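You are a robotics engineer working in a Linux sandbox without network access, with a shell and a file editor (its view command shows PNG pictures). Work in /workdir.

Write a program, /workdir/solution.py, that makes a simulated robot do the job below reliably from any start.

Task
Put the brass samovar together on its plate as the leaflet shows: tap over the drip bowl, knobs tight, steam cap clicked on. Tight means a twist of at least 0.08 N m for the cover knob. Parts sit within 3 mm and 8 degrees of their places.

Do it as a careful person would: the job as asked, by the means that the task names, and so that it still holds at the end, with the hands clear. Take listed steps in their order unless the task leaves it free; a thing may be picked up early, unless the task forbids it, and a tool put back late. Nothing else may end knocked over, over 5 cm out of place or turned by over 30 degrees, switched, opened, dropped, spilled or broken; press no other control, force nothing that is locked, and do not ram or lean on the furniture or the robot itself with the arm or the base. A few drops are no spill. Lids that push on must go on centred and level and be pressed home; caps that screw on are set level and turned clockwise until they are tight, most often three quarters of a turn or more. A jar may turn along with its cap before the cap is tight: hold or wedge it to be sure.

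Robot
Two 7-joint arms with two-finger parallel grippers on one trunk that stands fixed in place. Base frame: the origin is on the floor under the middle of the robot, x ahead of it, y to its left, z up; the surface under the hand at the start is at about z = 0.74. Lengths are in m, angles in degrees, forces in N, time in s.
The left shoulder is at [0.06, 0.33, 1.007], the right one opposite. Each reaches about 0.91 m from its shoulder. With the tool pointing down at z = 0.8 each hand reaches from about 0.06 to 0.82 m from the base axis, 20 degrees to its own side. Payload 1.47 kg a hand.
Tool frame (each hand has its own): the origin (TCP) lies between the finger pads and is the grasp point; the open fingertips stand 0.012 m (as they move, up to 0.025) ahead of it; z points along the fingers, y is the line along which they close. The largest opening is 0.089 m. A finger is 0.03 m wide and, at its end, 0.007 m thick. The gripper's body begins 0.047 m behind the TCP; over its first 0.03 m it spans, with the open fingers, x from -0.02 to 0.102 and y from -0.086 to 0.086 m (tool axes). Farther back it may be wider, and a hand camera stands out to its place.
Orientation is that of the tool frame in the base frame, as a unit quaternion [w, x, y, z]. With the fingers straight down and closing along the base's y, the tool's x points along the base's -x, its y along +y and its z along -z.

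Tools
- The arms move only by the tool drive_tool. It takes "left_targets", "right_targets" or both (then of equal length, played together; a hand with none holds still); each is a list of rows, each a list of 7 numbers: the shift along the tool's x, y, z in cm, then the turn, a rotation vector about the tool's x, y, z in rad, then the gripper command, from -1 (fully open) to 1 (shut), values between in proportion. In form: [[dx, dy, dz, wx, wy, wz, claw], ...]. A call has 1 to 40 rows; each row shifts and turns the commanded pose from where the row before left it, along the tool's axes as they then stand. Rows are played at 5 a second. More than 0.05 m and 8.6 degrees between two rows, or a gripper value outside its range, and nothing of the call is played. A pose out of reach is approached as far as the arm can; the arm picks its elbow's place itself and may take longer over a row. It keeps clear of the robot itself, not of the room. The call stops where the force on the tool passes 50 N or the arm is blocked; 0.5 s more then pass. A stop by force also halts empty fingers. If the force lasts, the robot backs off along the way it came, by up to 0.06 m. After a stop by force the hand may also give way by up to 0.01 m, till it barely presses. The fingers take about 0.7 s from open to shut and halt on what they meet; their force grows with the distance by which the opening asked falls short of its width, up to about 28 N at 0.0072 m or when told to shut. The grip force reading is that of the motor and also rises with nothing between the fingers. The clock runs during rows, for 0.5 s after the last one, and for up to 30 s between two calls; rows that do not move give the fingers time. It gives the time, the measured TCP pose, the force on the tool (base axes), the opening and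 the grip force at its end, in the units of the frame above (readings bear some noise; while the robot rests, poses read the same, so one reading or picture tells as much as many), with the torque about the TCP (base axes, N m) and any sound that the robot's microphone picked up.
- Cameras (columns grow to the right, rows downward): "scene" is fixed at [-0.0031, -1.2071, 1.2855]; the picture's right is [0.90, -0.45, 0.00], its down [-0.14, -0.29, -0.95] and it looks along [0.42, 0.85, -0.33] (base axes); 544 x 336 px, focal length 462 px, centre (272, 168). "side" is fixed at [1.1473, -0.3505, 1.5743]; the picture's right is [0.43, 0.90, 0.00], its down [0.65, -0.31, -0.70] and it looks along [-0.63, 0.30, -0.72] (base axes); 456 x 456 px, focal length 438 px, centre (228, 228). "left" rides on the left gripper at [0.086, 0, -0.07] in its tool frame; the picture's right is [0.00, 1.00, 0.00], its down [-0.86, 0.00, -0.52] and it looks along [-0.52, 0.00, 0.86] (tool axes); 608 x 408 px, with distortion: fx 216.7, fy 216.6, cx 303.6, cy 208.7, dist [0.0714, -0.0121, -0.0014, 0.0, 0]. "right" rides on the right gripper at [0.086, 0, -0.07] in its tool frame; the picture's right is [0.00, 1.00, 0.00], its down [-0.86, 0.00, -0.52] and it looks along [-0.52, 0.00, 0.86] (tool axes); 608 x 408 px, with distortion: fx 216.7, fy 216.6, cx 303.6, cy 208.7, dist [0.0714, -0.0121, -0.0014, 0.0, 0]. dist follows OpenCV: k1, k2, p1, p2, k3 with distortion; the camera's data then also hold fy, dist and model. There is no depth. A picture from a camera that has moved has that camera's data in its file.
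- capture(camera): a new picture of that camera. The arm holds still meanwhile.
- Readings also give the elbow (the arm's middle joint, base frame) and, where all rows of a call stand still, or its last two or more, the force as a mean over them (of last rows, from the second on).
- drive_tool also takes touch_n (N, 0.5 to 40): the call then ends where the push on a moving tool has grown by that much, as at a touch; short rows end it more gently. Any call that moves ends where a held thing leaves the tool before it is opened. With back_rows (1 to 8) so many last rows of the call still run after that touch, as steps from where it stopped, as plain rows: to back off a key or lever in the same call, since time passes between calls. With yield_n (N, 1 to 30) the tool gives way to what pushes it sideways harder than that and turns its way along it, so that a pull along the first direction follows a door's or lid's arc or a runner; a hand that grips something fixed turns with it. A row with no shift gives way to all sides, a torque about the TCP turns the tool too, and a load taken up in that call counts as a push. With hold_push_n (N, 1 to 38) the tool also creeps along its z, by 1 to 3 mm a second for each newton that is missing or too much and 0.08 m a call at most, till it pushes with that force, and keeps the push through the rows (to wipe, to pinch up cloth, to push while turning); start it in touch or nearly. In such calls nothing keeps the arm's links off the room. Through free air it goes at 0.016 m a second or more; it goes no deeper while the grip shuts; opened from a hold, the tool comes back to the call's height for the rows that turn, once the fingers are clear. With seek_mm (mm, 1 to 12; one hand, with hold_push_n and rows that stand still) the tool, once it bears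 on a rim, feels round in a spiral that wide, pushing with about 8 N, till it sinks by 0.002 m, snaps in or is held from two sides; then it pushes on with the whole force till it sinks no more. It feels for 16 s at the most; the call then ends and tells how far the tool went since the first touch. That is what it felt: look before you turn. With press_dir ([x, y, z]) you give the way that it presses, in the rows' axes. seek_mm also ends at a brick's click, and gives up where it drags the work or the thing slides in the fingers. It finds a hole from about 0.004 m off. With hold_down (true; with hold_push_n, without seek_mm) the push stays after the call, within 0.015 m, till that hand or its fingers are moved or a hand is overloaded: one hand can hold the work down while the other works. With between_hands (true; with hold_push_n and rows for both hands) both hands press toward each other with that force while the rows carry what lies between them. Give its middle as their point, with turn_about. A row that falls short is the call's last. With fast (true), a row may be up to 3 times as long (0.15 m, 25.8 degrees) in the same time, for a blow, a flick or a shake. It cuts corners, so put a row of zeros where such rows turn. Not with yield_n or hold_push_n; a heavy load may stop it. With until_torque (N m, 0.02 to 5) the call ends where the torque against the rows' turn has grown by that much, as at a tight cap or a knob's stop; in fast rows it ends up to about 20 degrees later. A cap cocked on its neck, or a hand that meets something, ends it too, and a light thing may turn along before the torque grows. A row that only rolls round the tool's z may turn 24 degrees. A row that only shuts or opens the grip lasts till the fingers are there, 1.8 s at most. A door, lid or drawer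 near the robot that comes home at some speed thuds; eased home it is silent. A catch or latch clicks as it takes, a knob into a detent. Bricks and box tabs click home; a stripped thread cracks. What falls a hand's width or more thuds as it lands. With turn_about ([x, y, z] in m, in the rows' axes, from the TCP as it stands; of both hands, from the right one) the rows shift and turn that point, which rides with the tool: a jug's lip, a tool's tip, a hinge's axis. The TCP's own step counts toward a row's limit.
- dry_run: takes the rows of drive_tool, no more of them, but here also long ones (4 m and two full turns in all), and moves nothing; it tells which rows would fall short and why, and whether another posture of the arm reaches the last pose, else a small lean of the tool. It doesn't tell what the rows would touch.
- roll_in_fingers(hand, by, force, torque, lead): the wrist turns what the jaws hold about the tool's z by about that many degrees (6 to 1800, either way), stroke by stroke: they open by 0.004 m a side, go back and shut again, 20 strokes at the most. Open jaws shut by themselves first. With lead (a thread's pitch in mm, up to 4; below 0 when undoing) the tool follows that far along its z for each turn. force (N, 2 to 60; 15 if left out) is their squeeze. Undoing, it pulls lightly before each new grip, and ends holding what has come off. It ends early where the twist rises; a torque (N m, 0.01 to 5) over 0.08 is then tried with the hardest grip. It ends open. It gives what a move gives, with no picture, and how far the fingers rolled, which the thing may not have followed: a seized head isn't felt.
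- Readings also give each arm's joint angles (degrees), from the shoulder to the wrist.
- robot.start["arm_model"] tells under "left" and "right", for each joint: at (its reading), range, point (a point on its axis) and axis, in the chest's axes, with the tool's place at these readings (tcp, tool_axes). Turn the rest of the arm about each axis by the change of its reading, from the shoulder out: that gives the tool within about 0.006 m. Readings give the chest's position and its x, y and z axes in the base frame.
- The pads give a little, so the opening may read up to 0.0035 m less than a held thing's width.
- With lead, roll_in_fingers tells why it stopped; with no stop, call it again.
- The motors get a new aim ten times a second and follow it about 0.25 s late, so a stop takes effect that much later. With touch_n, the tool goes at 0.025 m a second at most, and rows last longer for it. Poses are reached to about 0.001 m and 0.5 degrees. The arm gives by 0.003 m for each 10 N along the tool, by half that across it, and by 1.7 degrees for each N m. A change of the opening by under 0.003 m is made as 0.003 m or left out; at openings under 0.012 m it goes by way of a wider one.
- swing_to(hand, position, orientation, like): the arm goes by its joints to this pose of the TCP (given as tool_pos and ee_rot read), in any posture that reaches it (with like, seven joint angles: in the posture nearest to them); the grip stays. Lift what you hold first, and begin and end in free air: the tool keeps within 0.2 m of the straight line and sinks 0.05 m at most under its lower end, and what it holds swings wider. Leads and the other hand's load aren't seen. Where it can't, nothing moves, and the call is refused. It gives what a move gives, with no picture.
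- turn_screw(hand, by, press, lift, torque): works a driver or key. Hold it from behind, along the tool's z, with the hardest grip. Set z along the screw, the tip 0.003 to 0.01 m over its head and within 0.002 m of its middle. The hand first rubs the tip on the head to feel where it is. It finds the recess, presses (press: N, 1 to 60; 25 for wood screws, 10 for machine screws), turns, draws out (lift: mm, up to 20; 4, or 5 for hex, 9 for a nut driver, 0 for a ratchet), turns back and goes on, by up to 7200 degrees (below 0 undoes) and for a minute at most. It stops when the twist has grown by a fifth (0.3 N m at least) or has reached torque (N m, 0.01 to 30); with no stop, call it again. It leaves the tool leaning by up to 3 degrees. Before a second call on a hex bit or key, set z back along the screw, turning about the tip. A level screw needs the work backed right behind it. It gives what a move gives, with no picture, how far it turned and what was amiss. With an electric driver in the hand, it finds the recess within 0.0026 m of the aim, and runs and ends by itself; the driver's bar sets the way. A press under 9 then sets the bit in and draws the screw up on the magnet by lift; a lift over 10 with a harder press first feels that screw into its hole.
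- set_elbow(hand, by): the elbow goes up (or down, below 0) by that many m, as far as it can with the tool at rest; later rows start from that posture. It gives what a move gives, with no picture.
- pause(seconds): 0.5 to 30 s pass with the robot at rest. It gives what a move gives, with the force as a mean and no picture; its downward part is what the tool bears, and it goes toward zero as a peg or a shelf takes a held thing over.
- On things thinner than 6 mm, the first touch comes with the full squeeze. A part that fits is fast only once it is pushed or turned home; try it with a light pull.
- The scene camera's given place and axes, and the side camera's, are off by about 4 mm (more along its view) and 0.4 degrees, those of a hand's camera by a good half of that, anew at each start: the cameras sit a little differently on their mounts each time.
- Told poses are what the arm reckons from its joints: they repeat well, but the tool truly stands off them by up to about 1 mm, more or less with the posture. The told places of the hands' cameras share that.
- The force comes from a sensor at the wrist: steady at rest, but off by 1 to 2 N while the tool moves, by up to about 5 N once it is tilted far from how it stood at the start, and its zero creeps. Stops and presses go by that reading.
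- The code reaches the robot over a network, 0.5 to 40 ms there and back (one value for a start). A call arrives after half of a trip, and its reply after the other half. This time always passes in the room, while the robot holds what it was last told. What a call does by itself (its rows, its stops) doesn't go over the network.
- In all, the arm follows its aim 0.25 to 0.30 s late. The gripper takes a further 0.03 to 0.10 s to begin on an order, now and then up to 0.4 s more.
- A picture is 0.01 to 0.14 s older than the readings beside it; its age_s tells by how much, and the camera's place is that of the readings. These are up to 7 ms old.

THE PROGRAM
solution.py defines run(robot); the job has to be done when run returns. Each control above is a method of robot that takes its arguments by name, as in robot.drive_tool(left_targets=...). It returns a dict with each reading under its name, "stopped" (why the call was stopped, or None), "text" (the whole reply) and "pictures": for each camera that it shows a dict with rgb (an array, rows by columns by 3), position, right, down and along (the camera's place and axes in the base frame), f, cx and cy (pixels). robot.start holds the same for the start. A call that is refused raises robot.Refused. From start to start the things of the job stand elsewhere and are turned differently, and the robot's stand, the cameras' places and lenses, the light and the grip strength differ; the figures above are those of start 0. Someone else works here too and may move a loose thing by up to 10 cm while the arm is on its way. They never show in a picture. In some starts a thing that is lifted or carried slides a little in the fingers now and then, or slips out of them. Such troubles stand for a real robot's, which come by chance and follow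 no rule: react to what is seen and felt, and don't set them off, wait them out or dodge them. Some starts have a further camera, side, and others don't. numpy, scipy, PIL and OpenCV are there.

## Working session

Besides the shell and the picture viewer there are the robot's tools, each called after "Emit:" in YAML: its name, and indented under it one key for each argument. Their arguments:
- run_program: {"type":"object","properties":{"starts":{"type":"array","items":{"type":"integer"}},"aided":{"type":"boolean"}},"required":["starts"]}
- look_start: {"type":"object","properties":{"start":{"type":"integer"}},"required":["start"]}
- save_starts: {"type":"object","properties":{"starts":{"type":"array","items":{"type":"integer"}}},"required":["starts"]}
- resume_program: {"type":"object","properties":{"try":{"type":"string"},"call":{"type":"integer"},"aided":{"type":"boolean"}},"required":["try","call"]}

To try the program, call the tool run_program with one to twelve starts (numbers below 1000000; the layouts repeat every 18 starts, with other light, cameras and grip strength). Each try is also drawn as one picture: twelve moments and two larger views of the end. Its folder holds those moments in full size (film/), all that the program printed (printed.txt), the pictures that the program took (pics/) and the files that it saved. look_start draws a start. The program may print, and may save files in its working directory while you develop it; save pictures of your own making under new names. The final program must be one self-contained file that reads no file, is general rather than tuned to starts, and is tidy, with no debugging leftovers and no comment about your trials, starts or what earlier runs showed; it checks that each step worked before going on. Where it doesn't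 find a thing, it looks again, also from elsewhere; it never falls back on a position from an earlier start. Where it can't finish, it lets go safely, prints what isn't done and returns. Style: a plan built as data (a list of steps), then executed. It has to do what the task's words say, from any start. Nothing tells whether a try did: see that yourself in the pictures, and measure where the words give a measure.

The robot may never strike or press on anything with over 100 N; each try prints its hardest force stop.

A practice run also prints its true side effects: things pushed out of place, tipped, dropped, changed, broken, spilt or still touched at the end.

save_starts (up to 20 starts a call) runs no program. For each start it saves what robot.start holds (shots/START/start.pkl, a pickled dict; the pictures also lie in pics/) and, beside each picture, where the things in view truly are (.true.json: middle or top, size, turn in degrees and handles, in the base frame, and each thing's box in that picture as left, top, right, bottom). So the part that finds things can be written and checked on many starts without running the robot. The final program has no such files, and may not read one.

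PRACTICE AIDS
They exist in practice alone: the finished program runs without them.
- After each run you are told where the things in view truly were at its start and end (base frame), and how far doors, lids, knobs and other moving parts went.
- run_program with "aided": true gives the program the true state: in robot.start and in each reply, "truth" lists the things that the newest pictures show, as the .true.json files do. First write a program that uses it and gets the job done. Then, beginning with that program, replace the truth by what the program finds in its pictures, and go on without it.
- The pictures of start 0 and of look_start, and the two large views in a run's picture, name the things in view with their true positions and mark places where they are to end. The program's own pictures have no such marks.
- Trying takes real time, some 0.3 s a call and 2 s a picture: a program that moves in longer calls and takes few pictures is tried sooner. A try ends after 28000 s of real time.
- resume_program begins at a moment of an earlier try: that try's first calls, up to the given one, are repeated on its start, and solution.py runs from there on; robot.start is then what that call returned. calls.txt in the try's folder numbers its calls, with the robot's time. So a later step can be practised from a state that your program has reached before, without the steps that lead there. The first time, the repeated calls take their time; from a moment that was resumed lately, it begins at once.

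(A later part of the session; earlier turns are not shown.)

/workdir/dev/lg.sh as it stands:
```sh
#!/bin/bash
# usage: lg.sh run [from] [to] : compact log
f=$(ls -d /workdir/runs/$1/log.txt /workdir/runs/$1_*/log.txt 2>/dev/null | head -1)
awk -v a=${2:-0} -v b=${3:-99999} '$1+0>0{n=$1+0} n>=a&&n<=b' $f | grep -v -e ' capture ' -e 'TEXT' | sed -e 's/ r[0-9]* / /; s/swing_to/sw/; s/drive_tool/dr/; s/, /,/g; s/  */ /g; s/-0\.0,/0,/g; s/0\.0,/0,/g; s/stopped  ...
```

Emit:
run_program:
  starts: [21,23,24,25,26,27,30,33,34,53]
  aided: true

```text
start 21: the program ran to its end; ended at 1159 s after 649 calls; force stops 0; side effects: none; picture: runs/034_start21/film.png
truly, at the start (base frame, m): keyhole plate middle [0.483, 0.13, 0.757], turned -90.0 degrees; samovar foot middle [0.347, 0.301, 0.777], turned 116.0 degrees; drip bowl middle [0.313, 0.411, 0.769], turned -4.0 degrees; samovar tank middle [0.64, 0.378, 0.814], turned 130.0 degrees; tap lever middle [0.384, 0.469, 0.777], turned -170.0 degrees; fire tube middle [0.508, 0.673, 0.759], turned 179.0 degrees; tank cover middle [0.395, -0.055, 0.763], turned -90.0 degrees; side handle middle [0.374, 0.61, 0.745], turned -65.0 degrees; side handle middle [0.549, -0.285, 0.757], turned -165.0 degrees; chimney crown middle [0.516, -0.047, 0.77], turned 69.0 degrees; little teapot middle [0.555, -0.155, 0.786], turned -173.0 degrees; little teapot top middle [0.668, 0.121, 0.761], turned -128.0 degrees; cover knob middle [0.491, -0.346, 0.75], turned -128.0 degrees; cover knob middle [0.426, -0.336, 0.75], turned 47.0 degrees; steam cap middle [0.411, -0.232, 0.76], turned 108.0 degrees; samovar parts board middle [0.48, 0.13, 0.756], turned -90.0 degrees
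truly, at the end (base frame, m): keyhole plate middle [0.484, 0.13, 0.757], turned -90.0 degrees; samovar foot middle [0.531, 0.131, 0.781], turned 87.0 degrees; drip bowl middle [0.42, 0.129, 0.773], turned -48.0 degrees; samovar tank middle [0.503, 0.131, 0.857], turned -90.0 degrees; tap lever middle [0.442, 0.132, 0.86], turned 89.0 degrees; fire tube middle [0.532, 0.132, 0.887], turned -63.0 degrees; tank cover middle [0.532, 0.131, 0.925], turned -92.0 degrees; side handle middle [0.532, 0.21, 0.899], turned 90.0 degrees; side handle middle [0.531, 0.052, 0.899], turned -90.0 degrees; chimney crown middle [0.532, 0.131, 0.963], turned 84.0 degrees; little teapot middle [0.531, 0.131, 1.005], turned -90.0 degrees; little teapot top middle [0.531, 0.131, 1.047], turned -11.0 degrees; cover knob middle [0.533, 0.178, 0.939], turned 163.0 degrees; cover knob middle [0.53, 0.084, 0.939], turned -61.0 degrees; steam cap middle [0.488, 0.133, 0.935], turned -126.0 degrees; churn crank middle [0.23, 0.776, 1.026], turned to 0.0 degrees (shut 0.0, open 360.0)
truly, parts that move: churn crank turns from 0 (shut) to 360 (open) degrees: 0 at the start, 0 to 0 on the way, 0 at the end
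[survey  0-38 t60 r423 c78] [clear  38-58 t118 r481 c4] [put foot 58-83 t162 r552 c15] [put drip bowl 83-110 t203 r614 c9] [put tank 110-136 t245 r682 c6] [put tap lever 136-163 t288 r743 c7] [put left handle 163-192 t334 r805 c6] [put right handle 192-220 t390 r898 c17] [put fire tube 220-276 t483 r1066 c11] [put cover 276-304 t526 r1156 c9] [put steam cap 304-333 t567 r1235 c4] [click steam cap 333-355 t594 r1283 c4] [put left knob 355-382 t634 r1359 c6] [put right knob 382-408 t675 r1432 c5] [tighten left knob 408-481 t837 r1913 c4] [tighten right knob 481-555 t1008 r2398 c5] [put crown 555-586 t1055 r2469 c7] [put teapot 586-613 t1104 r2559 c14] [put teapot top 613-640 t1146 r2631 c7] [inspect  640-646 t1154 r2648 c4] LEFT []
== end at call 647 clock 1159.4 real 2652

start 23: the program ran to its end; ended at 1174 s after 690 calls; force stops 0; side effects: none; picture: runs/034_start23/film.png
truly, at the start (base frame, m): keyhole plate middle [0.533, 0.03, 0.757], turned -90.0 degrees; samovar foot middle [0.383, 0.2, 0.777], turned 169.0 degrees; drip bowl middle [0.376, 0.339, 0.769], turned 86.0 degrees; samovar tank middle [0.658, 0.26, 0.814], turned -130.0 degrees; tap lever middle [0.583, 0.421, 0.777], turned 79.0 degrees; fire tube middle [0.554, 0.57, 0.76], turned -180.0 degrees; tank cover middle [0.445, -0.155, 0.763], turned -90.0 degrees; side handle middle [0.634, 0.414, 0.769], turned -164.0 degrees; side handle middle [0.532, -0.191, 0.757], turned 176.0 degrees; chimney crown middle [0.57, -0.12, 0.77], turned -90.0 degrees; little teapot middle [0.667, -0.28, 0.786], turned 84.0 degrees; little teapot top middle [0.695, 0.105, 0.767], turned -87.0 degrees; cover knob middle [0.459, -0.444, 0.751], turned -97.0 degrees; cover knob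 middle [0.528, -0.439, 0.75], turned -94.0 degrees; steam cap middle [0.413, -0.372, 0.76], turned 1.0 degrees; samovar parts board middle [0.53, 0.03, 0.756], turned -90.0 degrees
truly, at the end (base frame, m): keyhole plate middle [0.534, 0.03, 0.757], turned -90.0 degrees; samovar foot middle [0.581, 0.03, 0.781], turned 139.0 degrees; drip bowl middle [0.47, 0.031, 0.773], turned 131.0 degrees; samovar tank middle [0.554, 0.03, 0.857], turned -90.0 degrees; tap lever middle [0.494, 0.031, 0.86], turned -90.0 degrees; fire tube middle [0.582, 0.03, 0.887], turned 11.0 degrees; tank cover middle [0.582, 0.031, 0.925], turned -91.0 degrees; side handle middle [0.583, 0.109, 0.899], turned 90.0 degrees; side handle middle [0.582, -0.049, 0.899], turned -90.0 degrees; chimney crown middle [0.582, 0.03, 0.963], turned -106.0 degrees; little teapot middle [0.583, 0.03, 1.005], turned -92.0 degrees; little teapot top middle [0.583, 0.03, 1.047], turned -103.0 degrees; cover knob middle [0.581, -0.016, 0.939], turned 102.0 degrees; cover knob middle [0.583, 0.077, 0.939], turned 167.0 degrees; steam cap middle [0.538, 0.031, 0.935], turned 150.0 degrees; churn crank middle [0.28, 0.676, 1.026], turned to 0.0 degrees (shut 0.0, open 360.0)
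truly, parts that move: churn crank turns from 0 (shut) to 360 (open) degrees: 0 at the start, 0 to 0 on the way, 0 at the end
[survey  0-41 t93 r481 c88] [clear  41-63 t126 r546 c4] [put foot 63-89 t161 r604 c5] [put drip bowl 89-117 t200 r666 c6] [put tank 117-145 t243 r739 c9] [put tap lever 145-175 t297 r827 c16] [put left handle 175-204 t344 r904 c9] [put right handle 204-240 t398 r993 c8] [put fire tube 240-288 t474 r1129 c12] [put cover 288-317 t524 r1241 c14] [put steam cap 317-344 t562 r1328 c5] [click steam cap 344-364 t585 r1376 c0] [put left knob 364-391 t625 r1452 c5] [put right knob 391-421 t668 r1539 c5] [tighten left knob 421-515 t862 r2091 c5] [tighten right knob 515-595 t1015 r2558 c6] [put crown 595-621 t1056 r2630 c6] [put teapot 621-646 t1097 r2713 c12] [put teapot top 646-675 t1140 r2798 c7] [inspect  675-689 t1170 r2845 c9] LEFT []
== end at call 690 clock 1174.5 real 2850

start 24: the program ran to its end; ended at 1122 s after 640 calls; force stops 0; side effects: none; picture: runs/034_start24/film.png
truly, at the start (base frame, m): keyhole plate middle [0.433, 0.08, 0.757], turned -90.0 degrees; samovar foot middle [0.322, 0.254, 0.777], turned -60.0 degrees; drip bowl middle [0.287, 0.388, 0.769], turned -23.0 degrees; samovar tank middle [0.631, 0.317, 0.803], turned 168.0 degrees; tap lever middle [0.476, 0.462, 0.777], turned -24.0 degrees; fire tube middle [0.438, 0.552, 0.81], turned 0.0 degrees; tank cover middle [0.313, -0.096, 0.763], turned -17.0 degrees; side handle middle [0.385, 0.514, 0.757], turned -13.0 degrees; side handle middle [0.383, -0.294, 0.757], turned -177.0 degrees; chimney crown middle [0.47, -0.07, 0.77], turned -90.0 degrees; little teapot middle [0.52, -0.2, 0.786], turned -39.0 degrees; little teapot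 top middle [0.56, -0.06, 0.767], turned -90.0 degrees; cover knob middle [0.374, -0.347, 0.763], turned -58.0 degrees; cover knob middle [0.29, -0.382, 0.75], turned -103.0 degrees; steam cap middle [0.449, -0.403, 0.748], turned -166.0 degrees; samovar leaflet middle [0.732, -0.177, 0.873], turned -90.0 degrees
truly, at the end (base frame, m): keyhole plate middle [0.433, 0.08, 0.757], turned -90.0 degrees; samovar foot middle [0.481, 0.079, 0.781], turned -59.0 degrees; drip bowl middle [0.371, 0.079, 0.773], turned 37.0 degrees; samovar tank middle [0.453, 0.081, 0.857], turned -92.0 degrees; tap lever middle [0.392, 0.083, 0.86], turned -91.0 degrees; fire tube middle [0.481, 0.08, 0.887], turned -63.0 degrees; tank cover middle [0.481, 0.08, 0.925], turned -93.0 degrees; side handle middle [0.478, 0.001, 0.899], turned -92.0 degrees; side handle middle [0.484, 0.159, 0.899], turned 88.0 degrees; chimney crown middle [0.481, 0.079, 0.963], turned -59.0 degrees; little teapot middle [0.481, 0.08, 1.005], turned -90.0 degrees; little teapot top middle [0.482, 0.079, 1.047], turned -107.0 degrees; cover knob middle [0.484, 0.127, 0.939], turned 22.0 degrees; cover knob middle [0.478, 0.033, 0.939], turned -95.0 degrees; steam cap middle [0.437, 0.083, 0.935], turned -166.0 degrees; churn crank middle [0.18, 0.726, 1.026], turned to 0.0 degrees (shut 0.0, open 360.0)
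truly, parts that move: churn paddle turns from 0 (shut) to 360 (open) degrees: 0 at the start, 0 to 0 on the way, 0 at the end; churn crank turns from 0 (shut) to 360 (open) degrees: 0 at the start, 0 to 0 on the way, 0 at the end
[survey  0-43 t93 r514 c91] [clear  43-43 t93 r514 c0] [put foot 43-71 t135 r575 c8] [put drip bowl 71-98 t176 r637 c8] [put tank 98-127 t218 r708 c6] [put tap lever 127-165 t279 r797 c12] [put left handle 165-192 t329 r867 c7] [put right handle 192-243 t422 r1032 c28] [put fire tube 243-270 t466 r1110 c5] [put cover 270-296 t504 r1195 c9] [put steam cap 296-323 t543 r1282 c4] [click steam cap 323-342 t563 r1318 c0] [put left knob 342-368 t598 r1379 c6] [put right knob 368-399 t643 r1454 c4] [tighten left knob 399-463 t799 r1853 c4] [tighten right knob 463-525 t935 r2207 c5] [put crown 525-552 t978 r2271 c7] [put teapot 552-579 t1023 r2354 c14] [put teapot top 579-620 t1090 r2457 c16] [inspect  620-635 t1116 r2495 c8] LEFT []
== end at call 637 clock 1122.2 real 2500

start 25: the program ran to its end; ended at 692 s after 394 calls; force stops 0; side effects: none; picture: runs/034_start25/film.png
truly, at the start (base frame, m): keyhole plate middle [0.533, -0.07, 0.757], turned -90.0 degrees; samovar foot middle [0.366, 0.082, 0.777], turned -98.0 degrees; drip bowl middle [0.415, 0.233, 0.769], turned 44.0 degrees; samovar tank middle [0.739, 0.16, 0.802], turned -55.0 degrees; tap lever middle [0.429, 0.393, 0.765], turned -55.0 degrees; fire tube middle [0.591, 0.316, 0.822], turned -26.0 degrees; tank cover middle [0.386, -0.266, 0.763], turned -175.0 degrees; side handle middle [0.497, 0.352, 0.757], turned 15.0 degrees; side handle middle [0.681, -0.365, 0.757], turned 125.0 degrees; chimney crown middle [0.569, -0.236, 0.77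], turned -93.0 degrees; little teapot middle [0.638, -0.499, 0.786], turned -180.0 degrees; little teapot top middle [0.687, -0.195, 0.767], turned -170.0 degrees; cover knob middle [0.503, -0.539, 0.75], turned 10.0 degrees; cover knob middle [0.463, -0.49, 0.763], turned 90.0 degrees; steam cap middle [0.506, -0.448, 0.76], turned 169.0 degrees; samovar parts board middle [0.53, -0.07, 0.756], turned -90.0 degrees
truly, at the end (base frame, m): keyhole plate middle [0.533, -0.07, 0.757], turned -90.0 degrees; samovar foot middle [0.58, -0.07, 0.781], turned -126.0 degrees; drip bowl middle [0.47, -0.07, 0.773], turned 15.0 degrees; samovar tank middle [0.552, -0.069, 0.857], turned -90.0 degrees; tap lever middle [0.491, -0.07, 0.86], turned 91.0 degrees; fire tube middle [0.58, -0.069, 0.887], turned 19.0 degrees; tank cover middle [0.579, -0.069, 0.925], turned -89.0 degrees; side handle middle [0.581, -0.148, 0.899], turned -90.0 degrees; side handle middle [0.58, 0.01, 0.899], turned 90.0 degrees; chimney crown middle [0.569, -0.236, 0.77], turned -93.0 degrees; little teapot middle [0.638, -0.499, 0.786], turned -180.0 degrees; little teapot top middle [0.687, -0.195, 0.767], turned -170.0 degrees; cover knob middle [0.503, -0.539, 0.75], turned 10.0 degrees; cover knob middle [0.548, -0.491, 0.763], turned 93.0 degrees; steam cap middle [0.506, -0.448, 0.76], turned 169.0 degrees; churn crank middle [0.28, 0.576, 1.026], turned to 0.0 degrees (shut 0.0, open 360.0)
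truly, parts that move: churn crank turns from 0 (shut) to 360 (open) degrees: 0 at the start, 0 to 0 on the way, 0 at the end
[survey  0-36 t57 r488 c94] [clear  36-36 t57 r488 c0] [put foot 36-60 t116 r578 c5] [put drip bowl 60-89 t171 r669 c18] [put tank 89-120 t215 r753 c8] [put tap lever 120-154 t268 r844 c10] [put left handle 154-183 t314 r914 c7] [put right handle 183-233 t392 r1050 c14] [put fire tube 233-260 t437 r1134 c6] [put cover 260-286 t476 r1224 c8] [put steam cap 286-297 t498 r1265 c6] put steam cap: the fingers met something on their way to the cap 1
[inspect  299-304 t510 r1290 c3] [put steam cap 304-315 t531 r1330 c6] put steam cap: the fingers met something on their way to the cap 1
[inspect  317-322 t544 r1355 c2] [put steam cap 322-332 t568 r1394 c7] put steam cap: the fingers met something on their way to the cap 1
[inspect  334-339 t581 r1418 c2] [put steam cap 339-349 t605 r1463 c7] put steam cap: the fingers met something on their way to the cap 1
[inspect  351-356 t617 r1487 c2] [put steam cap 356-366 t638 r1520 c6] put steam cap: the fingers met something on their way to the cap 1
[inspect  368-373 t649 r1540 c2] [put steam cap 373-386 t675 r1585 c8] put steam cap: the fingers met something on their way to the cap 1
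[inspect  388-393 t688 r1604 c2] LEFT [('put', 'steam cap'), ('click', 'steam cap'), ('put', 'left knob'), ('put', 'right knob'), ('tighten', 'left knob'), ('tighten', 'right knob'), ('put', 'crown'), ('put', 'teapot'), ('put', 'teapot top'), ('inspect',)]
== end at call 394 clock 692.0 real 1608

start 26: the program ran to its end; ended at 1203 s after 704 calls; force stops 0; side effects: none; picture: runs/034_start26/film.png
truly, at the start (base frame, m): keyhole plate middle [0.583, 0.03, 0.757], turned -90.0 degrees; samovar foot middle [0.463, 0.181, 0.777], turned 75.0 degrees; drip bowl middle [0.47, 0.305, 0.769], turned -90.0 degrees; samovar tank middle [0.73, 0.242, 0.814], turned -36.0 degrees; tap lever middle [0.636, 0.436, 0.777], turned 100.0 degrees; fire tube middle [0.629, 0.553, 0.76], turned 0.0 degrees; tank cover middle [0.495, -0.155, 0.763], turned -90.0 degrees; side handle middle [0.484, 0.458, 0.757], turned 22.0 degrees; side handle middle [0.475, -0.386, 0.757], turned 62.0 degrees; chimney crown middle [0.618, -0.154, 0.77], turned 149.0 degrees; little teapot middle [0.653, -0.36, 0.786], turned 143.0 degrees; little teapot top middle [0.801, 0.065, 0.755], turned -108.0 degrees; cover knob middle [0.698, -0.235, 0.762], turned 144.0 degrees; cover knob middle [0.594, -0.227, 0.762], turned 15.0 degrees; steam cap middle [0.463, -0.24, 0.76], turned -2.0 degrees; samovar parts board middle [0.58, 0.03, 0.756], turned -90.0 degrees
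truly, at the end (base frame, m): keyhole plate middle [0.584, 0.03, 0.757], turned -90.0 degrees; samovar foot middle [0.631, 0.031, 0.781], turned 62.0 degrees; drip bowl middle [0.52, 0.031, 0.773], turned -89.0 degrees; samovar tank middle [0.603, 0.031, 0.857], turned -91.0 degrees; tap lever middle [0.542, 0.032, 0.86], turned 91.0 degrees; fire tube middle [0.632, 0.031, 0.887], turned -137.0 degrees; tank cover middle [0.631, 0.031, 0.925], turned -91.0 degrees; side handle middle [0.63, -0.048, 0.899], turned -91.0 degrees; side handle middle [0.632, 0.11, 0.899], turned 89.0 degrees; chimney crown middle [0.632, 0.031, 0.963], turned 150.0 degrees; little teapot middle [0.632, 0.031, 1.005], turned -89.0 degrees; little teapot top middle [0.632, 0.031, 1.047], turned -76.0 degrees; cover knob middle [0.63, -0.016, 0.939], turned 167.0 degrees; cover knob middle [0.632, 0.078, 0.939], turned 178.0 degrees; steam cap middle [0.587, 0.032, 0.935], turned -125.0 degrees; churn crank middle [0.33, 0.676, 1.026], turned to 0.0 degrees (shut 0.0, open 360.0)
truly, parts that move: churn crank turns from 0 (shut) to 360 (open) degrees: 0 at the start, 0 to 0 on the way, 0 at the end
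[survey  0-36 t87 r452 c84] [clear  36-58 t118 r490 c3] [put foot 58-86 t157 r550 c6] [put drip bowl 86-110 t193 r604 c6] [put tank 110-139 t231 r677 c8] [put tap lever 139-174 t283 r759 c8] [put left handle 174-200 t327 r826 c6] [put right handle 200-225 t364 r887 c5] [put fire tube 225-277 t452 r1053 c12] [put cover 277-308 t500 r1154 c9] [put steam cap 308-338 t541 r1237 c4] [click steam cap 338-361 t575 r1299 c7] [put left knob 361-389 t614 r1375 c6] [put right knob 389-448 t711 r1536 c27] [tighten left knob 448-518 t862 r1960 c5] [tighten right knob 518-610 t1050 r2507 c5] [put crown 610-636 t1086 r2576 c6] [put teapot 636-663 t1132 r2666 c12] [put teapot top 663-695 t1185 r2746 c8] [inspect  695-701 t1198 r2764 c4] LEFT []
== end at call 702 clock 1203.4 real 2769

start 27: the program ran to its end; ended at 1117 s after 655 calls; force stops 0; side effects: none; picture: runs/034_start27/film.png
truly, at the start (base frame, m): keyhole plate middle [0.583, 0.13, 0.757], turned -90.0 degrees; samovar foot middle [0.555, 0.288, 0.777], turned -84.0 degrees; drip bowl middle [0.423, 0.375, 0.769], turned -165.0 degrees; samovar tank middle [0.814, 0.414, 0.802], turned 120.0 degrees; tap lever middle [0.535, 0.591, 0.765], turned -85.0 degrees; fire tube middle [0.659, 0.482, 0.822], turned -37.0 degrees; tank cover middle [0.495, -0.055, 0.763], turned -90.0 degrees; side handle middle [0.562, 0.42, 0.757], turned -111.0 degrees; side handle middle [0.586, -0.309, 0.755], turned -151.0 degrees; chimney crown middle [0.417, 0.072, 0.77], turned 165.0 degrees; little teapot middle [0.718, -0.195, 0.786], turned -90.0 degrees; little teapot top middle [0.71, -0.01, 0.767], turned -90.0 degrees; cover knob middle [0.482, -0.277, 0.762], turned 54.0 degrees; cover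 knob middle [0.468, -0.326, 0.75], turned 89.0 degrees; steam cap middle [0.672, -0.309, 0.76], turned 2.0 degrees; samovar parts board middle [0.58, 0.13, 0.756], turned -90.0 degrees
truly, at the end (base frame, m): keyhole plate middle [0.584, 0.13, 0.757], turned -90.0 degrees; samovar foot middle [0.631, 0.13, 0.781], turned -114.0 degrees; drip bowl middle [0.52, 0.129, 0.773], turned -164.0 degrees; samovar tank middle [0.602, 0.132, 0.857], turned -91.0 degrees; tap lever middle [0.541, 0.133, 0.86], turned 88.0 degrees; fire tube middle [0.631, 0.131, 0.887], turned -67.0 degrees; tank cover middle [0.63, 0.131, 0.925], turned -93.0 degrees; side handle middle [0.632, 0.21, 0.899], turned 89.0 degrees; side handle middle [0.628, 0.052, 0.899], turned -91.0 degrees; chimney crown middle [0.631, 0.132, 0.963], turned -76.0 degrees; little teapot middle [0.631, 0.132, 1.005], turned -91.0 degrees; little teapot top middle [0.631, 0.132, 1.047], turned -120.0 degrees; cover knob middle [0.632, 0.178, 0.939], turned 150.0 degrees; cover knob middle [0.628, 0.084, 0.939], turned -92.0 degrees; steam cap middle [0.586, 0.133, 0.935], turned 170.0 degrees; churn crank middle [0.33, 0.776, 1.026], turned to 0.0 degrees (shut 0.0, open 360.0)
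truly, parts that move: churn crank turns from 0 (shut) to 360 (open) degrees: 0 at the start, 0 to 0 on the way, 0 at the end
[survey  0-43 t93 r507 c93] [clear  43-43 t93 r507 c0] [put foot 43-69 t131 r559 c5] [put drip bowl 69-95 t172 r617 c6] [put tank 95-125 t218 r688 c6] [put tap lever 125-152 t258 r750 c5] [put left handle 152-183 t307 r824 c8] [put right handle 183-249 t411 r990 c17] [put fire tube 249-279 t455 r1070 c6] [put cover 279-310 t503 r1166 c9] [put steam cap 310-337 t543 r1248 c4] [click steam cap 337-358 t565 r1293 c0] [put left knob 358-384 t604 r1355 c6] [put right knob 384-413 t650 r1434 c6] [tighten left knob 413-474 t781 r1759 c3] [tighten right knob 474-563 t971 r2289 c5] [put crown 563-592 t1016 r2367 c7] [put teapot 592-618 t1058 r2436 c12] [put teapot top 618-646 t1101 r2505 c7] [inspect  646-652 t1111 r2522 c4] LEFT []
== end at call 653 clock 1117.5 real 2529

start 30: the program ran to its end; ended at 1095 s after 648 calls; force stops 0; side effects: none; picture: runs/034_start30/film.png
truly, at the start (base frame, m): keyhole plate middle [0.483, -0.02, 0.757], turned -90.0 degrees; samovar foot middle [0.38, 0.14, 0.777], turned -90.0 degrees; drip bowl middle [0.362, 0.284, 0.769], turned 174.0 degrees; samovar tank middle [0.649, 0.201, 0.804], turned -61.0 degrees; tap lever middle [0.429, 0.389, 0.777], turned 160.0 degrees; fire tube middle [0.53, 0.375, 0.822], turned 139.0 degrees; tank cover middle [0.395, -0.205, 0.763], turned -90.0 degrees; side handle middle [0.487, 0.45, 0.745], turned 64.0 degrees; side handle middle [0.41, -0.368, 0.757], turned -163.0 degrees; chimney crown middle [0.3, -0.075, 0.767], turned -98.0 degrees; little teapot middle [0.433, -0.497, 0.774], turned 174.0 degrees; little teapot top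 middle [0.61, -0.145, 0.767], turned -179.0 degrees; cover knob middle [0.537, -0.404, 0.763], turned -8.0 degrees; cover knob middle [0.586, -0.409, 0.763], turned -178.0 degrees; steam cap middle [0.462, -0.306, 0.76], turned 108.0 degrees; samovar parts board middle [0.48, -0.02, 0.756], turned -90.0 degrees
truly, at the end (base frame, m): keyhole plate middle [0.484, -0.02, 0.757], turned -90.0 degrees; samovar foot middle [0.531, -0.019, 0.781], turned -36.0 degrees; drip bowl middle [0.42, -0.019, 0.773], turned -124.0 degrees; samovar tank middle [0.503, -0.019, 0.857], turned -90.0 degrees; tap lever middle [0.442, -0.019, 0.86], turned 91.0 degrees; fire tube middle [0.531, -0.019, 0.887], turned 22.0 degrees; tank cover middle [0.53, -0.018, 0.925], turned -92.0 degrees; side handle middle [0.531, 0.061, 0.899], turned 90.0 degrees; side handle middle [0.532, -0.097, 0.899], turned -90.0 degrees; chimney crown middle [0.531, -0.019, 0.963], turned 31.0 degrees; little teapot middle [0.53, -0.019, 1.005], turned -89.0 degrees; little teapot top middle [0.53, -0.019, 1.047], turned -159.0 degrees; cover knob middle [0.529, -0.065, 0.939], turned -43.0 degrees; cover knob middle [0.532, 0.029, 0.939], turned 138.0 degrees; steam cap middle [0.486, -0.017, 0.935], turned 137.0 degrees; churn crank middle [0.23, 0.626, 1.026], turned to 0.0 degrees (shut 0.0, open 360.0)
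truly, parts that move: churn paddle turns from 0 (shut) to 360 (open) degrees: 0 at the start, 0 to 0 on the way, 0 at the end; churn crank turns from 0 (shut) to 360 (open) degrees: 0 at the start, 0 to 0 on the way, 0 at the end
[survey  0-41 t63 r489 c92] [clear  41-41 t63 r489 c0] [put foot 41-67 t140 r569 c10] put foot: the foot 1 slipped out of the fingers
[inspect  69-74 t152 r583 c1] [put foot 74-108 t200 r659 c10] [put drip bowl 108-133 t237 r722 c6] [put tank 133-162 t274 r785 c8] [put tap lever 162-193 t321 r853 c7] [put left handle 193-225 t375 r944 c13] [put right handle 225-248 t423 r1033 c14] [put fire tube 248-273 t466 r1115 c6] [put cover 273-302 t511 r1218 c11] [put steam cap 302-332 t557 r1309 c4] [click steam cap 332-354 t581 r1350 c2] [put left knob 354-380 t619 r1422 c6] [put right knob 380-410 t658 r1490 c5] [tighten left knob 410-487 t802 r1857 c5] [tighten right knob 487-549 t936 r2229 c5] [put crown 549-577 t980 r2300 c8] [put teapot 577-603 t1018 r2372 c9] [put teapot top 603-632 t1062 r2437 c7] [inspect  632-646 t1090 r2480 c9] LEFT []
== end at call 647 clock 1095.0 real 2484

start 33: the program ran to its end; ended at 1023 s after 631 calls; force stops 0; side effects: none; picture: runs/034_start33/film.png
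truly, at the start (base frame, m): keyhole plate middle [0.568, 0.083, 0.757], turned -90.0 degrees; samovar foot middle [0.569, 0.261, 0.777], turned -95.0 degrees; drip bowl middle [0.424, 0.353, 0.769], turned 83.0 degrees; samovar tank middle [0.766, 0.275, 0.802], turned 176.0 degrees; tap lever middle [0.512, 0.512, 0.777], turned 82.0 degrees; fire tube middle [0.652, 0.413, 0.822], turned -35.0 degrees; tank cover middle [0.429, -0.113, 0.763], turned -111.0 degrees; side handle middle [0.573, 0.523, 0.75], turned 104.0 degrees; side handle middle [0.512, -0.396, 0.745], turned -10.0 degrees; chimney crown middle [0.604, -0.067, 0.77], turned -90.0 degrees; little teapot middle [0.662, -0.276, 0.786], turned -71.0 degrees; little teapot top middle [0.722, -0.132, 0.767], turned -74.0 degrees; cover knob middle [0.565, -0.393, 0.751], turned -79.0 degrees; cover knob middle [0.57, -0.213, 0.763], turned 105.0 degrees; steam cap middle [0.49, -0.282, 0.76], turned 159.0 degrees; samovar parts board middle [0.564, 0.083, 0.756], turned -90.0 degrees
truly, at the end (base frame, m): keyhole plate middle [0.568, 0.083, 0.757], turned -90.0 degrees; samovar foot middle [0.616, 0.083, 0.781], turned -108.0 degrees; drip bowl middle [0.505, 0.083, 0.773], turned 83.0 degrees; samovar tank middle [0.588, 0.084, 0.857], turned -90.0 degrees; tap lever middle [0.527, 0.085, 0.86], turned 91.0 degrees; fire tube middle [0.617, 0.085, 0.887], turned -64.0 degrees; tank cover middle [0.616, 0.085, 0.925], turned -92.0 degrees; side handle middle [0.616, 0.005, 0.899], turned -90.0 degrees; side handle middle [0.616, 0.163, 0.899], turned 90.0 degrees; chimney crown middle [0.617, 0.085, 0.963], turned -75.0 degrees; little teapot middle [0.618, 0.086, 1.005], turned -91.0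 degrees; little teapot top middle [0.617, 0.085, 1.047], turned -44.0 degrees; cover knob middle [0.615, 0.038, 0.939], turned 64.0 degrees; cover knob middle [0.617, 0.132, 0.939], turned 130.0 degrees; steam cap middle [0.572, 0.086, 0.935], turned 176.0 degrees; churn crank middle [0.33, 0.726, 1.026], turned to 0.0 degrees (shut 0.0, open 360.0)
truly, parts that move: churn crank turns from 0 (shut) to 360 (open) degrees: 0 at the start, 0 to 0 on the way, 0 at the end
[survey  0-38 t82 r502 c90] [clear  38-38 t82 r502 c0] [put foot 38-61 t111 r550 c5] [put drip bowl 61-87 t147 r602 c6] [put tank 87-116 t188 r665 c6] [put tap lever 116-144 t226 r724 c5] [put left handle 144-173 t269 r795 c8] [put right handle 173-224 t345 r911 c16] [put fire tube 224-253 t394 r996 c7] [put cover 253-282 t440 r1081 c10] [put steam cap 282-307 t476 r1155 c4] [click steam cap 307-327 t496 r1201 c0] [put left knob 327-354 t536 r1280 c6] [put right knob 354-384 t582 r1362 c5] [tighten left knob 384-457 t724 r1740 c3] [tighten right knob 457-537 t875 r2131 c5] [put crown 537-568 t924 r2209 c11] [put teapot 568-596 t969 r2289 c12] [put teapot top 596-622 t1007 r2358 c6] [inspect  622-628 t1017 r2376 c4] LEFT []
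== end at call 629 clock 1022.6 real 2381

start 34: the program ran to its end; ended at 1293 s after 745 calls; force stops 0; side effects: none; picture: runs/034_start34/film.png
truly, at the start (base frame, m): keyhole plate middle [0.478, -0.078, 0.757], turned -89.0 degrees; samovar foot middle [0.335, 0.117, 0.777], turned -20.0 degrees; drip bowl middle [0.473, 0.164, 0.769], turned -111.0 degrees; samovar tank middle [0.694, 0.114, 0.802], turned 175.0 degrees; tap lever middle [0.392, 0.317, 0.777], turned 179.0 degrees; fire tube middle [0.383, 0.41, 0.81], turned 168.0 degrees; tank cover middle [0.372, -0.264, 0.763], turned 167.0 degrees; side handle middle [0.544, 0.355, 0.757], turned -11.0 degrees; side handle middle [0.466, -0.501, 0.757], turned -79.0 degrees; chimney crown middle [0.518, -0.227, 0.77], turned -89.0 degrees; little teapot middle [0.593, -0.439, 0.786], turned -90.0 degrees; little teapot top middle [0.596, -0.245, 0.767], turned -95.0 degrees; cover knob middle [0.468, -0.431, 0.762], turned 140.0 degrees; cover knob middle [0.353, -0.488, 0.762], turned 36.0 degrees; steam cap middle [0.636, -0.342, 0.76], turned -99.0 degrees; samovar parts board middle [0.475, -0.078, 0.756], turned -89.0 degrees
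truly, at the end (base frame, m): keyhole plate middle [0.479, -0.078, 0.757], turned -89.0 degrees; samovar foot middle [0.526, -0.077, 0.781], turned -47.0 degrees; drip bowl middle [0.416, -0.079, 0.773], turned -123.0 degrees; samovar tank middle [0.499, -0.076, 0.857], turned -90.0 degrees; tap lever middle [0.438, -0.076, 0.86], turned -90.0 degrees; fire tube middle [0.528, -0.076, 0.887], turned -121.0 degrees; tank cover middle [0.527, -0.076, 0.925], turned -91.0 degrees; side handle middle [0.526, -0.156, 0.899], turned -90.0 degrees; side handle middle [0.527, 0.002, 0.899], turned 90.0 degrees; chimney crown middle [0.527, -0.077, 0.963], turned -73.0 degrees; little teapot middle [0.527, -0.077, 1.005], turned -89.0 degrees; little teapot top middle [0.527, -0.078, 1.047], turned -109.0 degrees; cover knob middle [0.526, -0.123, 0.939], turned -75.0 degrees; cover knob middle [0.528, -0.029, 0.939], turned -177.0 degrees; steam cap middle [0.483, -0.075, 0.935], turned 144.0 degrees; churn paddle middle [0.23, 0.7, 0.927], turned to 0.0 degrees (shut 0.0, open 360.0)
truly, parts that move: churn paddle turns from 0 (shut) to 360 (open) degrees: 0 at the start, 0 to 0 on the way, 0 at the end; churn crank turns from 0 (shut) to 360 (open) degrees: 0 at the start, 0 to 0 on the way, 0 at the end
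[survey  0-53 t119 r576 c102] [clear  53-53 t119 r576 c0] [put foot 53-77 t153 r626 c5] [put drip bowl 77-108 t213 r737 c25] [put tank 108-118 t228 r761 c3] put tank: the tank 1 is not where it was
[inspect  119-124 t238 r776 c1] [put tank 124-164 t303 r891 c16] [put tap lever 164-191 t344 r947 c5] [put left handle 191-216 t384 r1018 c6] [put right handle 216-263 t453 r1148 c14] [put fire tube 263-291 t494 r1235 c6] [put cover 291-319 t538 r1330 c8] [put steam cap 319-349 t579 r1410 c5] [click steam cap 349-370 t605 r1459 c4] [put left knob 370-380 t622 r1488 c3] put left knob: the fingers met something on their way to the knob 1
[inspect  382-387 t634 r1508 c2] [put left knob 387-397 t654 r1540 c3] put left knob: the fingers met something on their way to the knob 1
[inspect  399-404 t667 r1564 c2] [put left knob 404-430 t706 r1635 c6] [put right knob 430-462 t754 r1710 c5] [tighten left knob 462-523 t889 r2082 c5] [tighten right knob 523-597 t1056 r2607 c5] [put crown 597-623 t1094 r2676 c6] [put teapot 623-650 t1134 r2750 c8] [put teapot top 650-681 t1176 r2833 c8] the right handle is not in its seat
[inspect  681-697 t1210 r2883 c9] [put right handle 697-727 t1257 r2961 c11] [inspect  727-742 t1288 r3011 c9] LEFT []
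== end at call 744 clock 1293.0 real 3018

start 53: the program ran to its end; ended at 1571 s after 890 calls; force stops 0; side effects: none; picture: runs/034_start53/film.png
truly, at the start (base frame, m): keyhole plate middle [0.633, -0.02, 0.757], turned -90.0 degrees; samovar foot middle [0.53, 0.14, 0.777], turned -90.0 degrees; drip bowl middle [0.498, 0.292, 0.769], turned -168.0 degrees; samovar tank middle [0.858, 0.208, 0.802], turned 64.0 degrees; tap lever middle [0.573, 0.408, 0.777], turned 77.0 degrees; fire tube middle [0.653, 0.284, 0.822], turned -56.0 degrees; tank cover middle [0.512, -0.196, 0.763], turned -92.0 degrees; side handle middle [0.646, 0.501, 0.754], turned -108.0 degrees; side handle middle [0.664, -0.492, 0.754], turned -172.0 degrees; chimney crown middle [0.67, -0.17, 0.77], turned -90.0 degrees; little teapot middle [0.706, -0.273, 0.786], turned -13.0 degrees; little teapot top middle [0.844, 0.014, 0.755], turned 155.0 degrees; cover knob middle [0.518, -0.342, 0.762], turned 160.0 degrees; cover knob middle [0.545, -0.452, 0.762], turned -104.0 degrees; steam cap middle [0.65, -0.459, 0.76], turned -143.0 degrees; samovar parts board middle [0.63, -0.02, 0.756], turned -90.0 degrees
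truly, at the end (base frame, m): keyhole plate middle [0.633, -0.02, 0.757], turned -90.0 degrees; samovar foot middle [0.68, -0.019, 0.781], turned -105.0 degrees; drip bowl middle [0.57, -0.02, 0.773], turned -166.0 degrees; samovar tank middle [0.652, -0.019, 0.857], turned -89.0 degrees; tap lever middle [0.592, -0.02, 0.86], turned 90.0 degrees; fire tube middle [0.68, -0.019, 0.887], turned 14.0 degrees; tank cover middle [0.68, -0.019, 0.925], turned -92.0 degrees; side handle middle [0.68, 0.06, 0.899], turned 91.0 degrees; side handle middle [0.681, -0.098, 0.899], turned -89.0 degrees; chimney crown middle [0.68, -0.019, 0.963], turned -73.0 degrees; little teapot middle [0.679, -0.019, 1.005], turned -88.0 degrees; little teapot top middle [0.679, -0.019, 1.047], turned 91.0 degrees; cover knob middle [0.678, -0.066, 0.939], turned -72.0 degrees; cover knob middle [0.681, 0.028, 0.939], turned 147.0 degrees; steam cap middle [0.636, -0.018, 0.935], turned 175.0 degrees; churn crank middle [0.38, 0.626, 1.026], turned to 0.0 degrees (shut 0.0, open 360.0)
truly, parts that move: churn crank turns from 0 (shut) to 360 (open) degrees: 0 at the start, 0 to 0 on the way, 0 at the end
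[survey  0-37 t87 r432 c89] [clear  37-60 t121 r499 c3] [put foot 60-86 t159 r585 c8] [put drip bowl 86-111 t191 r631 c6] [put tank 111-171 t301 r837 c36] [put tap lever 171-202 t347 r907 c7] [put left handle 202-276 t506 r1236 c69] [put right handle 276-292 t558 r1354 c46] put right handle: the handle 2 slipped out of the fingers
[inspect  293-298 t568 r1373 c2] [put right handle 298-390 t752 r1713 c82] [put fire tube 390-418 t797 r1787 c6] [put cover 418-444 t836 r1845 c10] [put steam cap 444-470 t873 r1914 c4] [click steam cap 470-491 t896 r1957 c0] [put left knob 491-521 t943 r2039 c7] [put right knob 521-552 t988 r2121 c6] [tighten left knob 552-649 t1174 r2700 c4] [tighten right knob 649-738 t1331 r3192 c4] [put crown 738-767 t1372 r3273 c6] [put teapot 767-794 t1416 r3375 c11] [put teapot top 794-811 t1444 r3421 c5] put teapot top: the lid 1 slipped out of the fingers
[inspect  813-818 t1456 r3444 c4] [put teapot top 818-879 t1551 r3612 c18] [inspect  879-887 t1565 r3631 c4] LEFT []
== end at call 888 clock 1570.7 real 3634
```

```bash
cd /workdir/dev; tail -70 mem.txt | awk '{if($4>m)m=$4} END{print m}'; W=220 ./lg.sh 034_start25 286 332; ls ../runs/034_start25/dbg | grep cap.pkl; ls ../runs/034_start25/pics | sed -n '150,175p' | grep png
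```

```text
3022
 # sits cover 1 [1. 0.64] true-mine [-0.7 0.3 -0.7] tilt 0/0.3 yaw 1.0/0.6
 # off [ 0.2 -0.1 -0.9] 0.3 -0.0
== put steam cap
287 t479.6 sw left [0.2804,0.3605,1.1395] [-5,-46,-2,126,-1,101,-6] F [0.8,-0.2,0.6] M [0.04,0.13,0.01] gap 0.0589 0.0 
288 t482.2 sw right [0.4958,-0.4468,0.8423] [-8,23,-4,106,-4,74,-11] F [1.2,0.8,0.3] M [-0.11,0.16,0.07] gap 0.058 0.0 
290 t486.4 sw right [0.5292,-0.5218,0.8507] [-30,21,-5,113,42,61,134] F [1.1,0,-0.2] M [0.04,0.1,0.12] gap 0.058 0.0 
291 t487.3 sw right [0.5317,-0.4951,0.8222] [-28,22,-4,117,45,56,132] F [0.7,-0.3,-0.6] M [0.11,0.04,0.1] gap 0.058 0.0 
 # examine cap 1 [1. 0.58] true-mine [-0.2 0.3 0.2] tilt 90/90.0 yaw 259.0/-166.3
 # plan cap 1 LAY-BY [-0.04 -0.27 0.01] tilt 90 24 right 12.1
293 t493.0 dr right 1x[0,0,0,0,0,0.0] c0.51 [0.5317,-0.4949,0.8224] F [1.2,-0.4,-0.6] M [0.13,0.09,0.14] gap 0.022 0.1 
294 t495.9 sw right [0.4841,-0.4676,0.8275] [-28,10,-2,134,50,46,27] F [1.0,-0.5,-0.7] M [0.14,0.07,0.12] gap 0.022 0.0 
 # near cap 1 right (0,0,8) lean 33 in part 60
296 t497.2 dr right 3x[-0.02,0,3.11,0,0,0.01] c0.51 [0.4941,-0.4531,0.8011] F [0.8,-0.3,-0.6] M [0.1,0.04,0.08] gap 0.022 0.1 
297 t498.5 dr right 4x[0,0,1.9,0,0,0.0] c0.51 {'touch_n': 4} [0.4963,-0.4489,0.7945] F [0,0.3,0.7] M [0.03,0.08,0.08] gap 0.022 0.0 STOP4 
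 # SETBACK the fingers met something on their way to the cap 1
298 t501.3 dr right 11x[-2.42,-1.29,-4.18,0,0,0.0] c0.51 {'touch_n': 6} [0.4971,-0.4499,0.8443] F [1.2,0.1,-0.5] M [0.06,0.09,0.1] gap 0.022 0.0 
299 t503.2 sw right [0.2798,-0.3597,1.1405] [-5,-46,-1,126,-1,101,-6] F [0.5,0.9,0.3] M [-0.14,0.08,0.0] gap 0.022 0.1 
== inspect
300 t505.7 sw left [0.5794,0.0882,0.9703] [3,23,4,98,53,76,-7] F [0.1,-0.2,0.4] M [0.06,0.02,-0.01] gap 0.0589 0.2 
302 t508.0 sw left [0.28,0.3605,1.1394] [-5,-46,-1,126,-1,101,-6] F [0.3,0,0.3] M [0,0.06,0.0] gap 0.0589 0.0 
303 t510.5 sw right [0.5822,-0.2231,0.9711] [-9,24,0,95,48,88,-15] F [1.8,-0.4,-1.0] M [0.19,0.18,0.27] gap 0.022 0.0 
== put steam cap
305 t514.8 sw right [0.4953,-0.4457,0.8426] [-9,23,-4,106,-4,74,-11] F [0.9,0.6,0.3] M [-0.08,0.12,0.05] gap 0.022 0.1 
307 t519.2 sw right [0.5111,-0.5276,0.8513] [-28,13,-8,126,52,48,142] F [0.4,0,-0.8] M [0.08,-0.03,0.05] gap 0.022 0.1 
308 t520.1 sw right [0.5146,-0.4997,0.8223] [-26,14,-6,129,57,43,139] F [1.0,-0.3,-0.5] M [0.1,0.06,0.1] gap 0.022 0.0 
 # examine cap 1 [1. 0.58] true-mine [-0.7 0. 0.3] tilt 90/90.0 yaw 259.0/177.5
 # plan cap 1 LAY-BY [-0.04 -0.27 0.01] tilt 90 30 right 12.6
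310 t525.9 dr right 1x[0,0,0,0,0,0.0] c0.51 [0.5146,-0.5001,0.8222] F [0.9,-0.4,-0.7] M [0.12,0.03,0.1] gap 0.022 0.0 
311 t527.8 sw right [0.5059,-0.4601,0.8587] [-14,8,-2,127,0,46,84] F [1.2,0.4,0.0] M [-0.07,0.17,0.0] gap 0.022 0.0 
312 t528.7 sw right [0.5094,-0.4328,0.8312] [-12,10,0,129,0,41,87] F [1.2,0.6,0.1] M [-0.08,0.17,0.01] gap 0.022 0.0 
 # near cap 1 right (0,0,8) lean 0 in part 90
314 t530.0 dr right 3x[0,0,3.1,0,0,0.01] c0.51 [0.5094,-0.4328,0.8004] F [1.3,0.7,0.6] M [-0.1,0.18,0.0] gap 0.022 0.0 
315 t531.2 dr right 4x[0,0,1.9,0,0,0.0] c0.51 {'touch_n': 4} [0.5094,-0.4326,0.7952] F [0.8,0.8,1.5] M [-0.13,0.19,0.0] gap 0.022 0.0 STOP3 
 # SETBACK the fingers met something on their way to the cap 1
316 t534.0 dr right 11x[0.02,0.01,-5.0,0,0,0.0] c0.51 {'touch_n': 6} [0.5095,-0.433,0.8452] F [1.1,0.8,0.5] M [-0.12,0.16,-0.01] gap 0.022 0.0 
317 t536.6 sw right [0.2795,-0.36,1.1407] [-5,-46,-1,126,-1,101,-6] F [0.7,0.6,0.2] M [-0.09,0.1,0.0] gap 0.022 0.1 
== inspect
318 t539.0 sw left [0.5791,0.0881,0.9707] [3,23,4,98,53,76,-8] F [0.3,0.4,1.1] M [0.09,-0.02,-0.01] gap 0.0589 0.1 
320 t541.3 sw left [0.2796,0.3605,1.1398] [-5,-47,-2,126,-1,101,-6] F [0.9,0,0.6] M [0,0.13,0.0] gap 0.0589 0.0 
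321 t543.7 sw right [0.5821,-0.2229,0.9711] [-8,24,0,95,48,88,-15] F [1.6,-0.3,-0.6] M [0.13,0.16,0.25] gap 0.022 0.1 
== put steam cap
323 t547.4 sw right [0.4954,-0.4463,0.8425] [-9,23,-4,106,-4,74,-12] F [1.3,0.6,-0.1] M [-0.08,0.2,0.05] gap 0.022 0.2 
325 t551.8 sw right [0.5106,-0.527,0.8509] [-28,12,-8,126,52,48,141] F [0.8,-0.3,-0.1] M [0.09,0.06,0.09] gap 0.022 0.0 
326 t552.7 sw right [0.514,-0.5,0.8225] [-26,14,-6,129,57,43,138] F [1.0,-0.1,-0.4] M [0.08,0.07,0.09] gap 0.022 0.2 
 # examine cap 1 [1. 0.58] true-mine [-0.6 -0.1 0.2] tilt 90/90.0 yaw 259.0/177.9
 # plan cap 1 LAY-BY [-0.04 -0.27 0.01] tilt 90 30 right 12.5
328 t558.9 dr right 1x[0,0,0,0,0,0.0] c0.51 [0.5139,-0.5,0.8226] F [0.8,-0.1,-0.2] M [0.06,0.06,0.08] gap 0.022 0.0 
329 t565.3 sw right [0.4849,-0.4672,0.8272] [-27,10,-3,134,50,47,-154] F [1.1,-0.1,-0.5] M [0.08,0.1,0.12] gap 0.022 0.1 
 # near cap 1 right (0,0,8) lean 33 in part 60
331 t566.7 dr right 3x[0.04,-0.03,3.12,-0.01,0,0.01] c0.51 [0.4941,-0.4529,0.801] F [1.0,0.3,-0.5] M [0.03,0.07,0.08] gap 0.022 0.1 
332 t567.9 dr right 4x[0,0,1.9,0,0,0.0] c0.51 {'touch_n': 4} [0.4968,-0.4486,0.7946] F [0.4,1.6,-0.2] M [0,0.04,0.06] gap 0.022 0.1 STOP4 
 # SETBACK the fingers met something on their way to the cap 1
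292_examine_cap.pkl
309_examine_cap.pkl
327_examine_cap.pkl
344_examine_cap.pkl
361_examine_cap.pkl
381_examine_cap.pkl
299_left.png
301_left.png
304_left.png
312_right.png
313_left.png
321_left.png
322_right.png
325_right.png
328_right.png
332_right.png
338_left.png
341_right.png
343_right.png
```

```bash
cd /workdir/dev; W=220 ./lg.sh 034_start34 370 412 | grep -e '#' -e '==' -e 'touch_n'; W=220 ./lg.sh 034_start34 681 745 | grep -e '#' -e '==' -e 'touch_n'; ls ../runs/034_start34/dbg | tail -24 | grep pkl
```

```text
 # sits cap 1 [1. 0.7] true-mine [ 0.3 -0.1 -0.4] tilt 0/0.0 yaw 236.0/1.1
 # off [-0.7 -0.7 -0.5] 0.1 -0.0
== put left knob
 # examine knob 1 [1. 0.7] true-mine [-1.1 0.2 0.8] tilt 90/90.0 yaw -42.0/42.6
 # plan knob 1 seat 39 right 9.3
 # near knob 1 right (0,0,21) lean 30 in part 60
380 t622.1 dr right 5x[0,0,2.3,0,0,0.0] c0.35 {'touch_n': 4} [0.4829,-0.4485,0.799] F [0.8,0.2,0.8] M [-0.12,0.09,0.07] gap 0.0293 0.2 STOP4 
 # SETBACK the fingers met something on their way to the knob 1
381 t624.9 dr right 11x[-2.49,0.03,-4.33,0,0,0.0] c0.35 {'touch_n': 6} [0.4827,-0.4488,0.849] F [0.9,0.8,0.2] M [-0.11,0.09,0.07] gap 0.0287 0.1 
== inspect
== put left knob
 # examine knob 1 [1. 0.71] true-mine [-1.1 0.5 0.7] tilt 90/90.0 yaw -42.0/-148.4
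 # plan knob 1 seat 39 right 9.7
 # near knob 1 right (0,0,21) lean 45 in part 45
397 t654.1 dr right 5x[0,0,2.3,0,0,0.0] c0.35 {'touch_n': 4} [0.4886,-0.4534,0.7982] F [-1.9,2.3,1.5] M [-0.1,0.12,0.05] gap 0.0293 0.2 STOP3 
 # SETBACK the fingers met something on their way to the knob 1
398 t656.9 dr right 11x[3.54,-0.02,-3.53,0,0,0.0] c0.35 {'touch_n': 6} [0.4895,-0.4541,0.8492] F [0.5,0.9,0.4] M [-0.12,0.03,0.1] gap 0.0287 0.1 
== inspect
== put left knob
 # examine knob 2 [1. 0.8] true-mine [-0.8 0. 0.8] tilt 90/90.1 yaw 215.0/6.5
 # plan knob 2 seat 81 right 9.3
 # near knob 2 right (0,0,21) lean 15 in part 90
 # sits lid 1 [1. 0.72] true-mine [-0.8 -0.7 -0.8] tilt 0/0.1 yaw -19.0/105.8
 # off [ 0.1 -0. 0. ] 0.1 0.0
== inspect
 # sits cap 1 [1. 0.43] true-mine [0.1 1.9 0.3] tilt 0/0.1 yaw 234.0/0.9
 # off [-1.1 0.2 -1.2] 0.1 0.0
 # sits tube 1 [0. 0.17] true-mine [ 0.7 0.5 -0. ] tilt 0/0.1 yaw -31.0/1.0
 # off [ 0.9 -1.2 0.3] 0.4 -0.0
 # off [ 1.1 -1. 0.3] 0.4 -0.0
 # sits handle 1 [0. 0.05] true-mine [14.2 -1.7 0.4] tilt 3/0.2 yaw 0.0/-98.9
 # off [ 1.8 -0.8 -0.9] 0.4 0.8
 # sits handle 1 [0. 0.6] true-mine [-0.7 0.2 -0.4] tilt 3/0.5 yaw 0.0/-90.1
 # off [ 2.3 2.9 -0.2] 0.3 1.6
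 # sits lever 1 [1. 0.28] true-mine [ 0.8 -2.3 0.9] tilt 0/0.2 yaw 0.0/-1.9
 # off [ 0. -1. -0.6] 0.4 -0.2
== put right handle
 # examine handle 1 [1. 0.56] true-mine [-0.8 0.5 -2.4] tilt 3/0.1 yaw 0.0/-90.3
 # plan handle 1 seat 1224 right 2.9
 # near handle 1 right (20.7,0,26.6) lean 35 in part 35
708 t1232.4 dr right 5x[0,0,2.2,0,0,0.0] c-0.30 {'touch_n': 4} [0.5262,-0.1746,0.9217] F [1.3,1.0,-1.9] M [0.06,0.15,0.14] gap 0.0577 0.1 
 # sight handle 1 [0.71 0.44] true-mine [-1.7 -0.8 0.6] tilt 3/2.5 yaw -2.0/-91.3 true-mine [-0.6 0.3 -0.3] tilt 0/0.5 yaw 0.0/-0.5
 # sight handle 1 [0.69 0.44] true-mine [-0.9 -0.6 0.4] tilt 0/0.5 yaw -2.0/-91.1 true-mine [-0.7 -0. -0.5] tilt 0/0.6 yaw 0.0/-0.5
722 t1254.0 dr right 16x[2.27,-0.02,2.92,0,0,0.0] c1.00 {'touch_n': 3} [0.5269,-0.173,0.924] F [1.1,0.6,-1.0] M [0.04,0.11,0.1] gap 0.0499 27.7 STOP16 
 # lower True [ 0.4 -0.3 0.2]
 # sits handle 1 [1. 0.61] true-mine [-1.2 0.1 -0.5] tilt 3/0.8 yaw 0.0/-90.2
 # off [1.2 0.1 0.2] 0.2 0.3
== inspect
 # sits tube 1 [0. 0.17] true-mine [0.7 0.5 0.3] tilt 0/0.0 yaw -31.0/-9.7
 # off [-0.7 -0.7 -0.4] 0.6 -0.0
 # off [-0.6 -0.8 -0.4] 0.6 -0.0
 # sits handle 2 [1. 0.27] true-mine [-16.2 0.1 0.6] tilt 3/0.1 yaw 180.0/77.8
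 # off [ 1.6 -0. -2.4] 0.5 -1.3
 # sits lever 1 [ 0. -0.06] true-mine [ -1.3 -18.6 -0.2] tilt 0/0.2 yaw 0.0/-12.1
 # off [-1.6 1.4 -0.3] 0.6 -1.2
 # sits lever 1 [1. 0.52] true-mine [ 0.4 -0.1 -0.6] tilt 0/0.4 yaw 0.0/0.3
 # off [-1.2 -0.7 0.4] 0.8 0.7
== end
687_sits_tube.pkl
688_sits_handle.pkl
697_sits_handle.pkl
697_sits_lever.pkl
702_examine_handle.pkl
716_sight_handle.pkl
719_sight_handle.pkl
727_sits_handle.pkl
733_sits_tube.pkl
734_sits_handle.pkl
734_sits_lever.pkl
742_sits_lever.pkl
```

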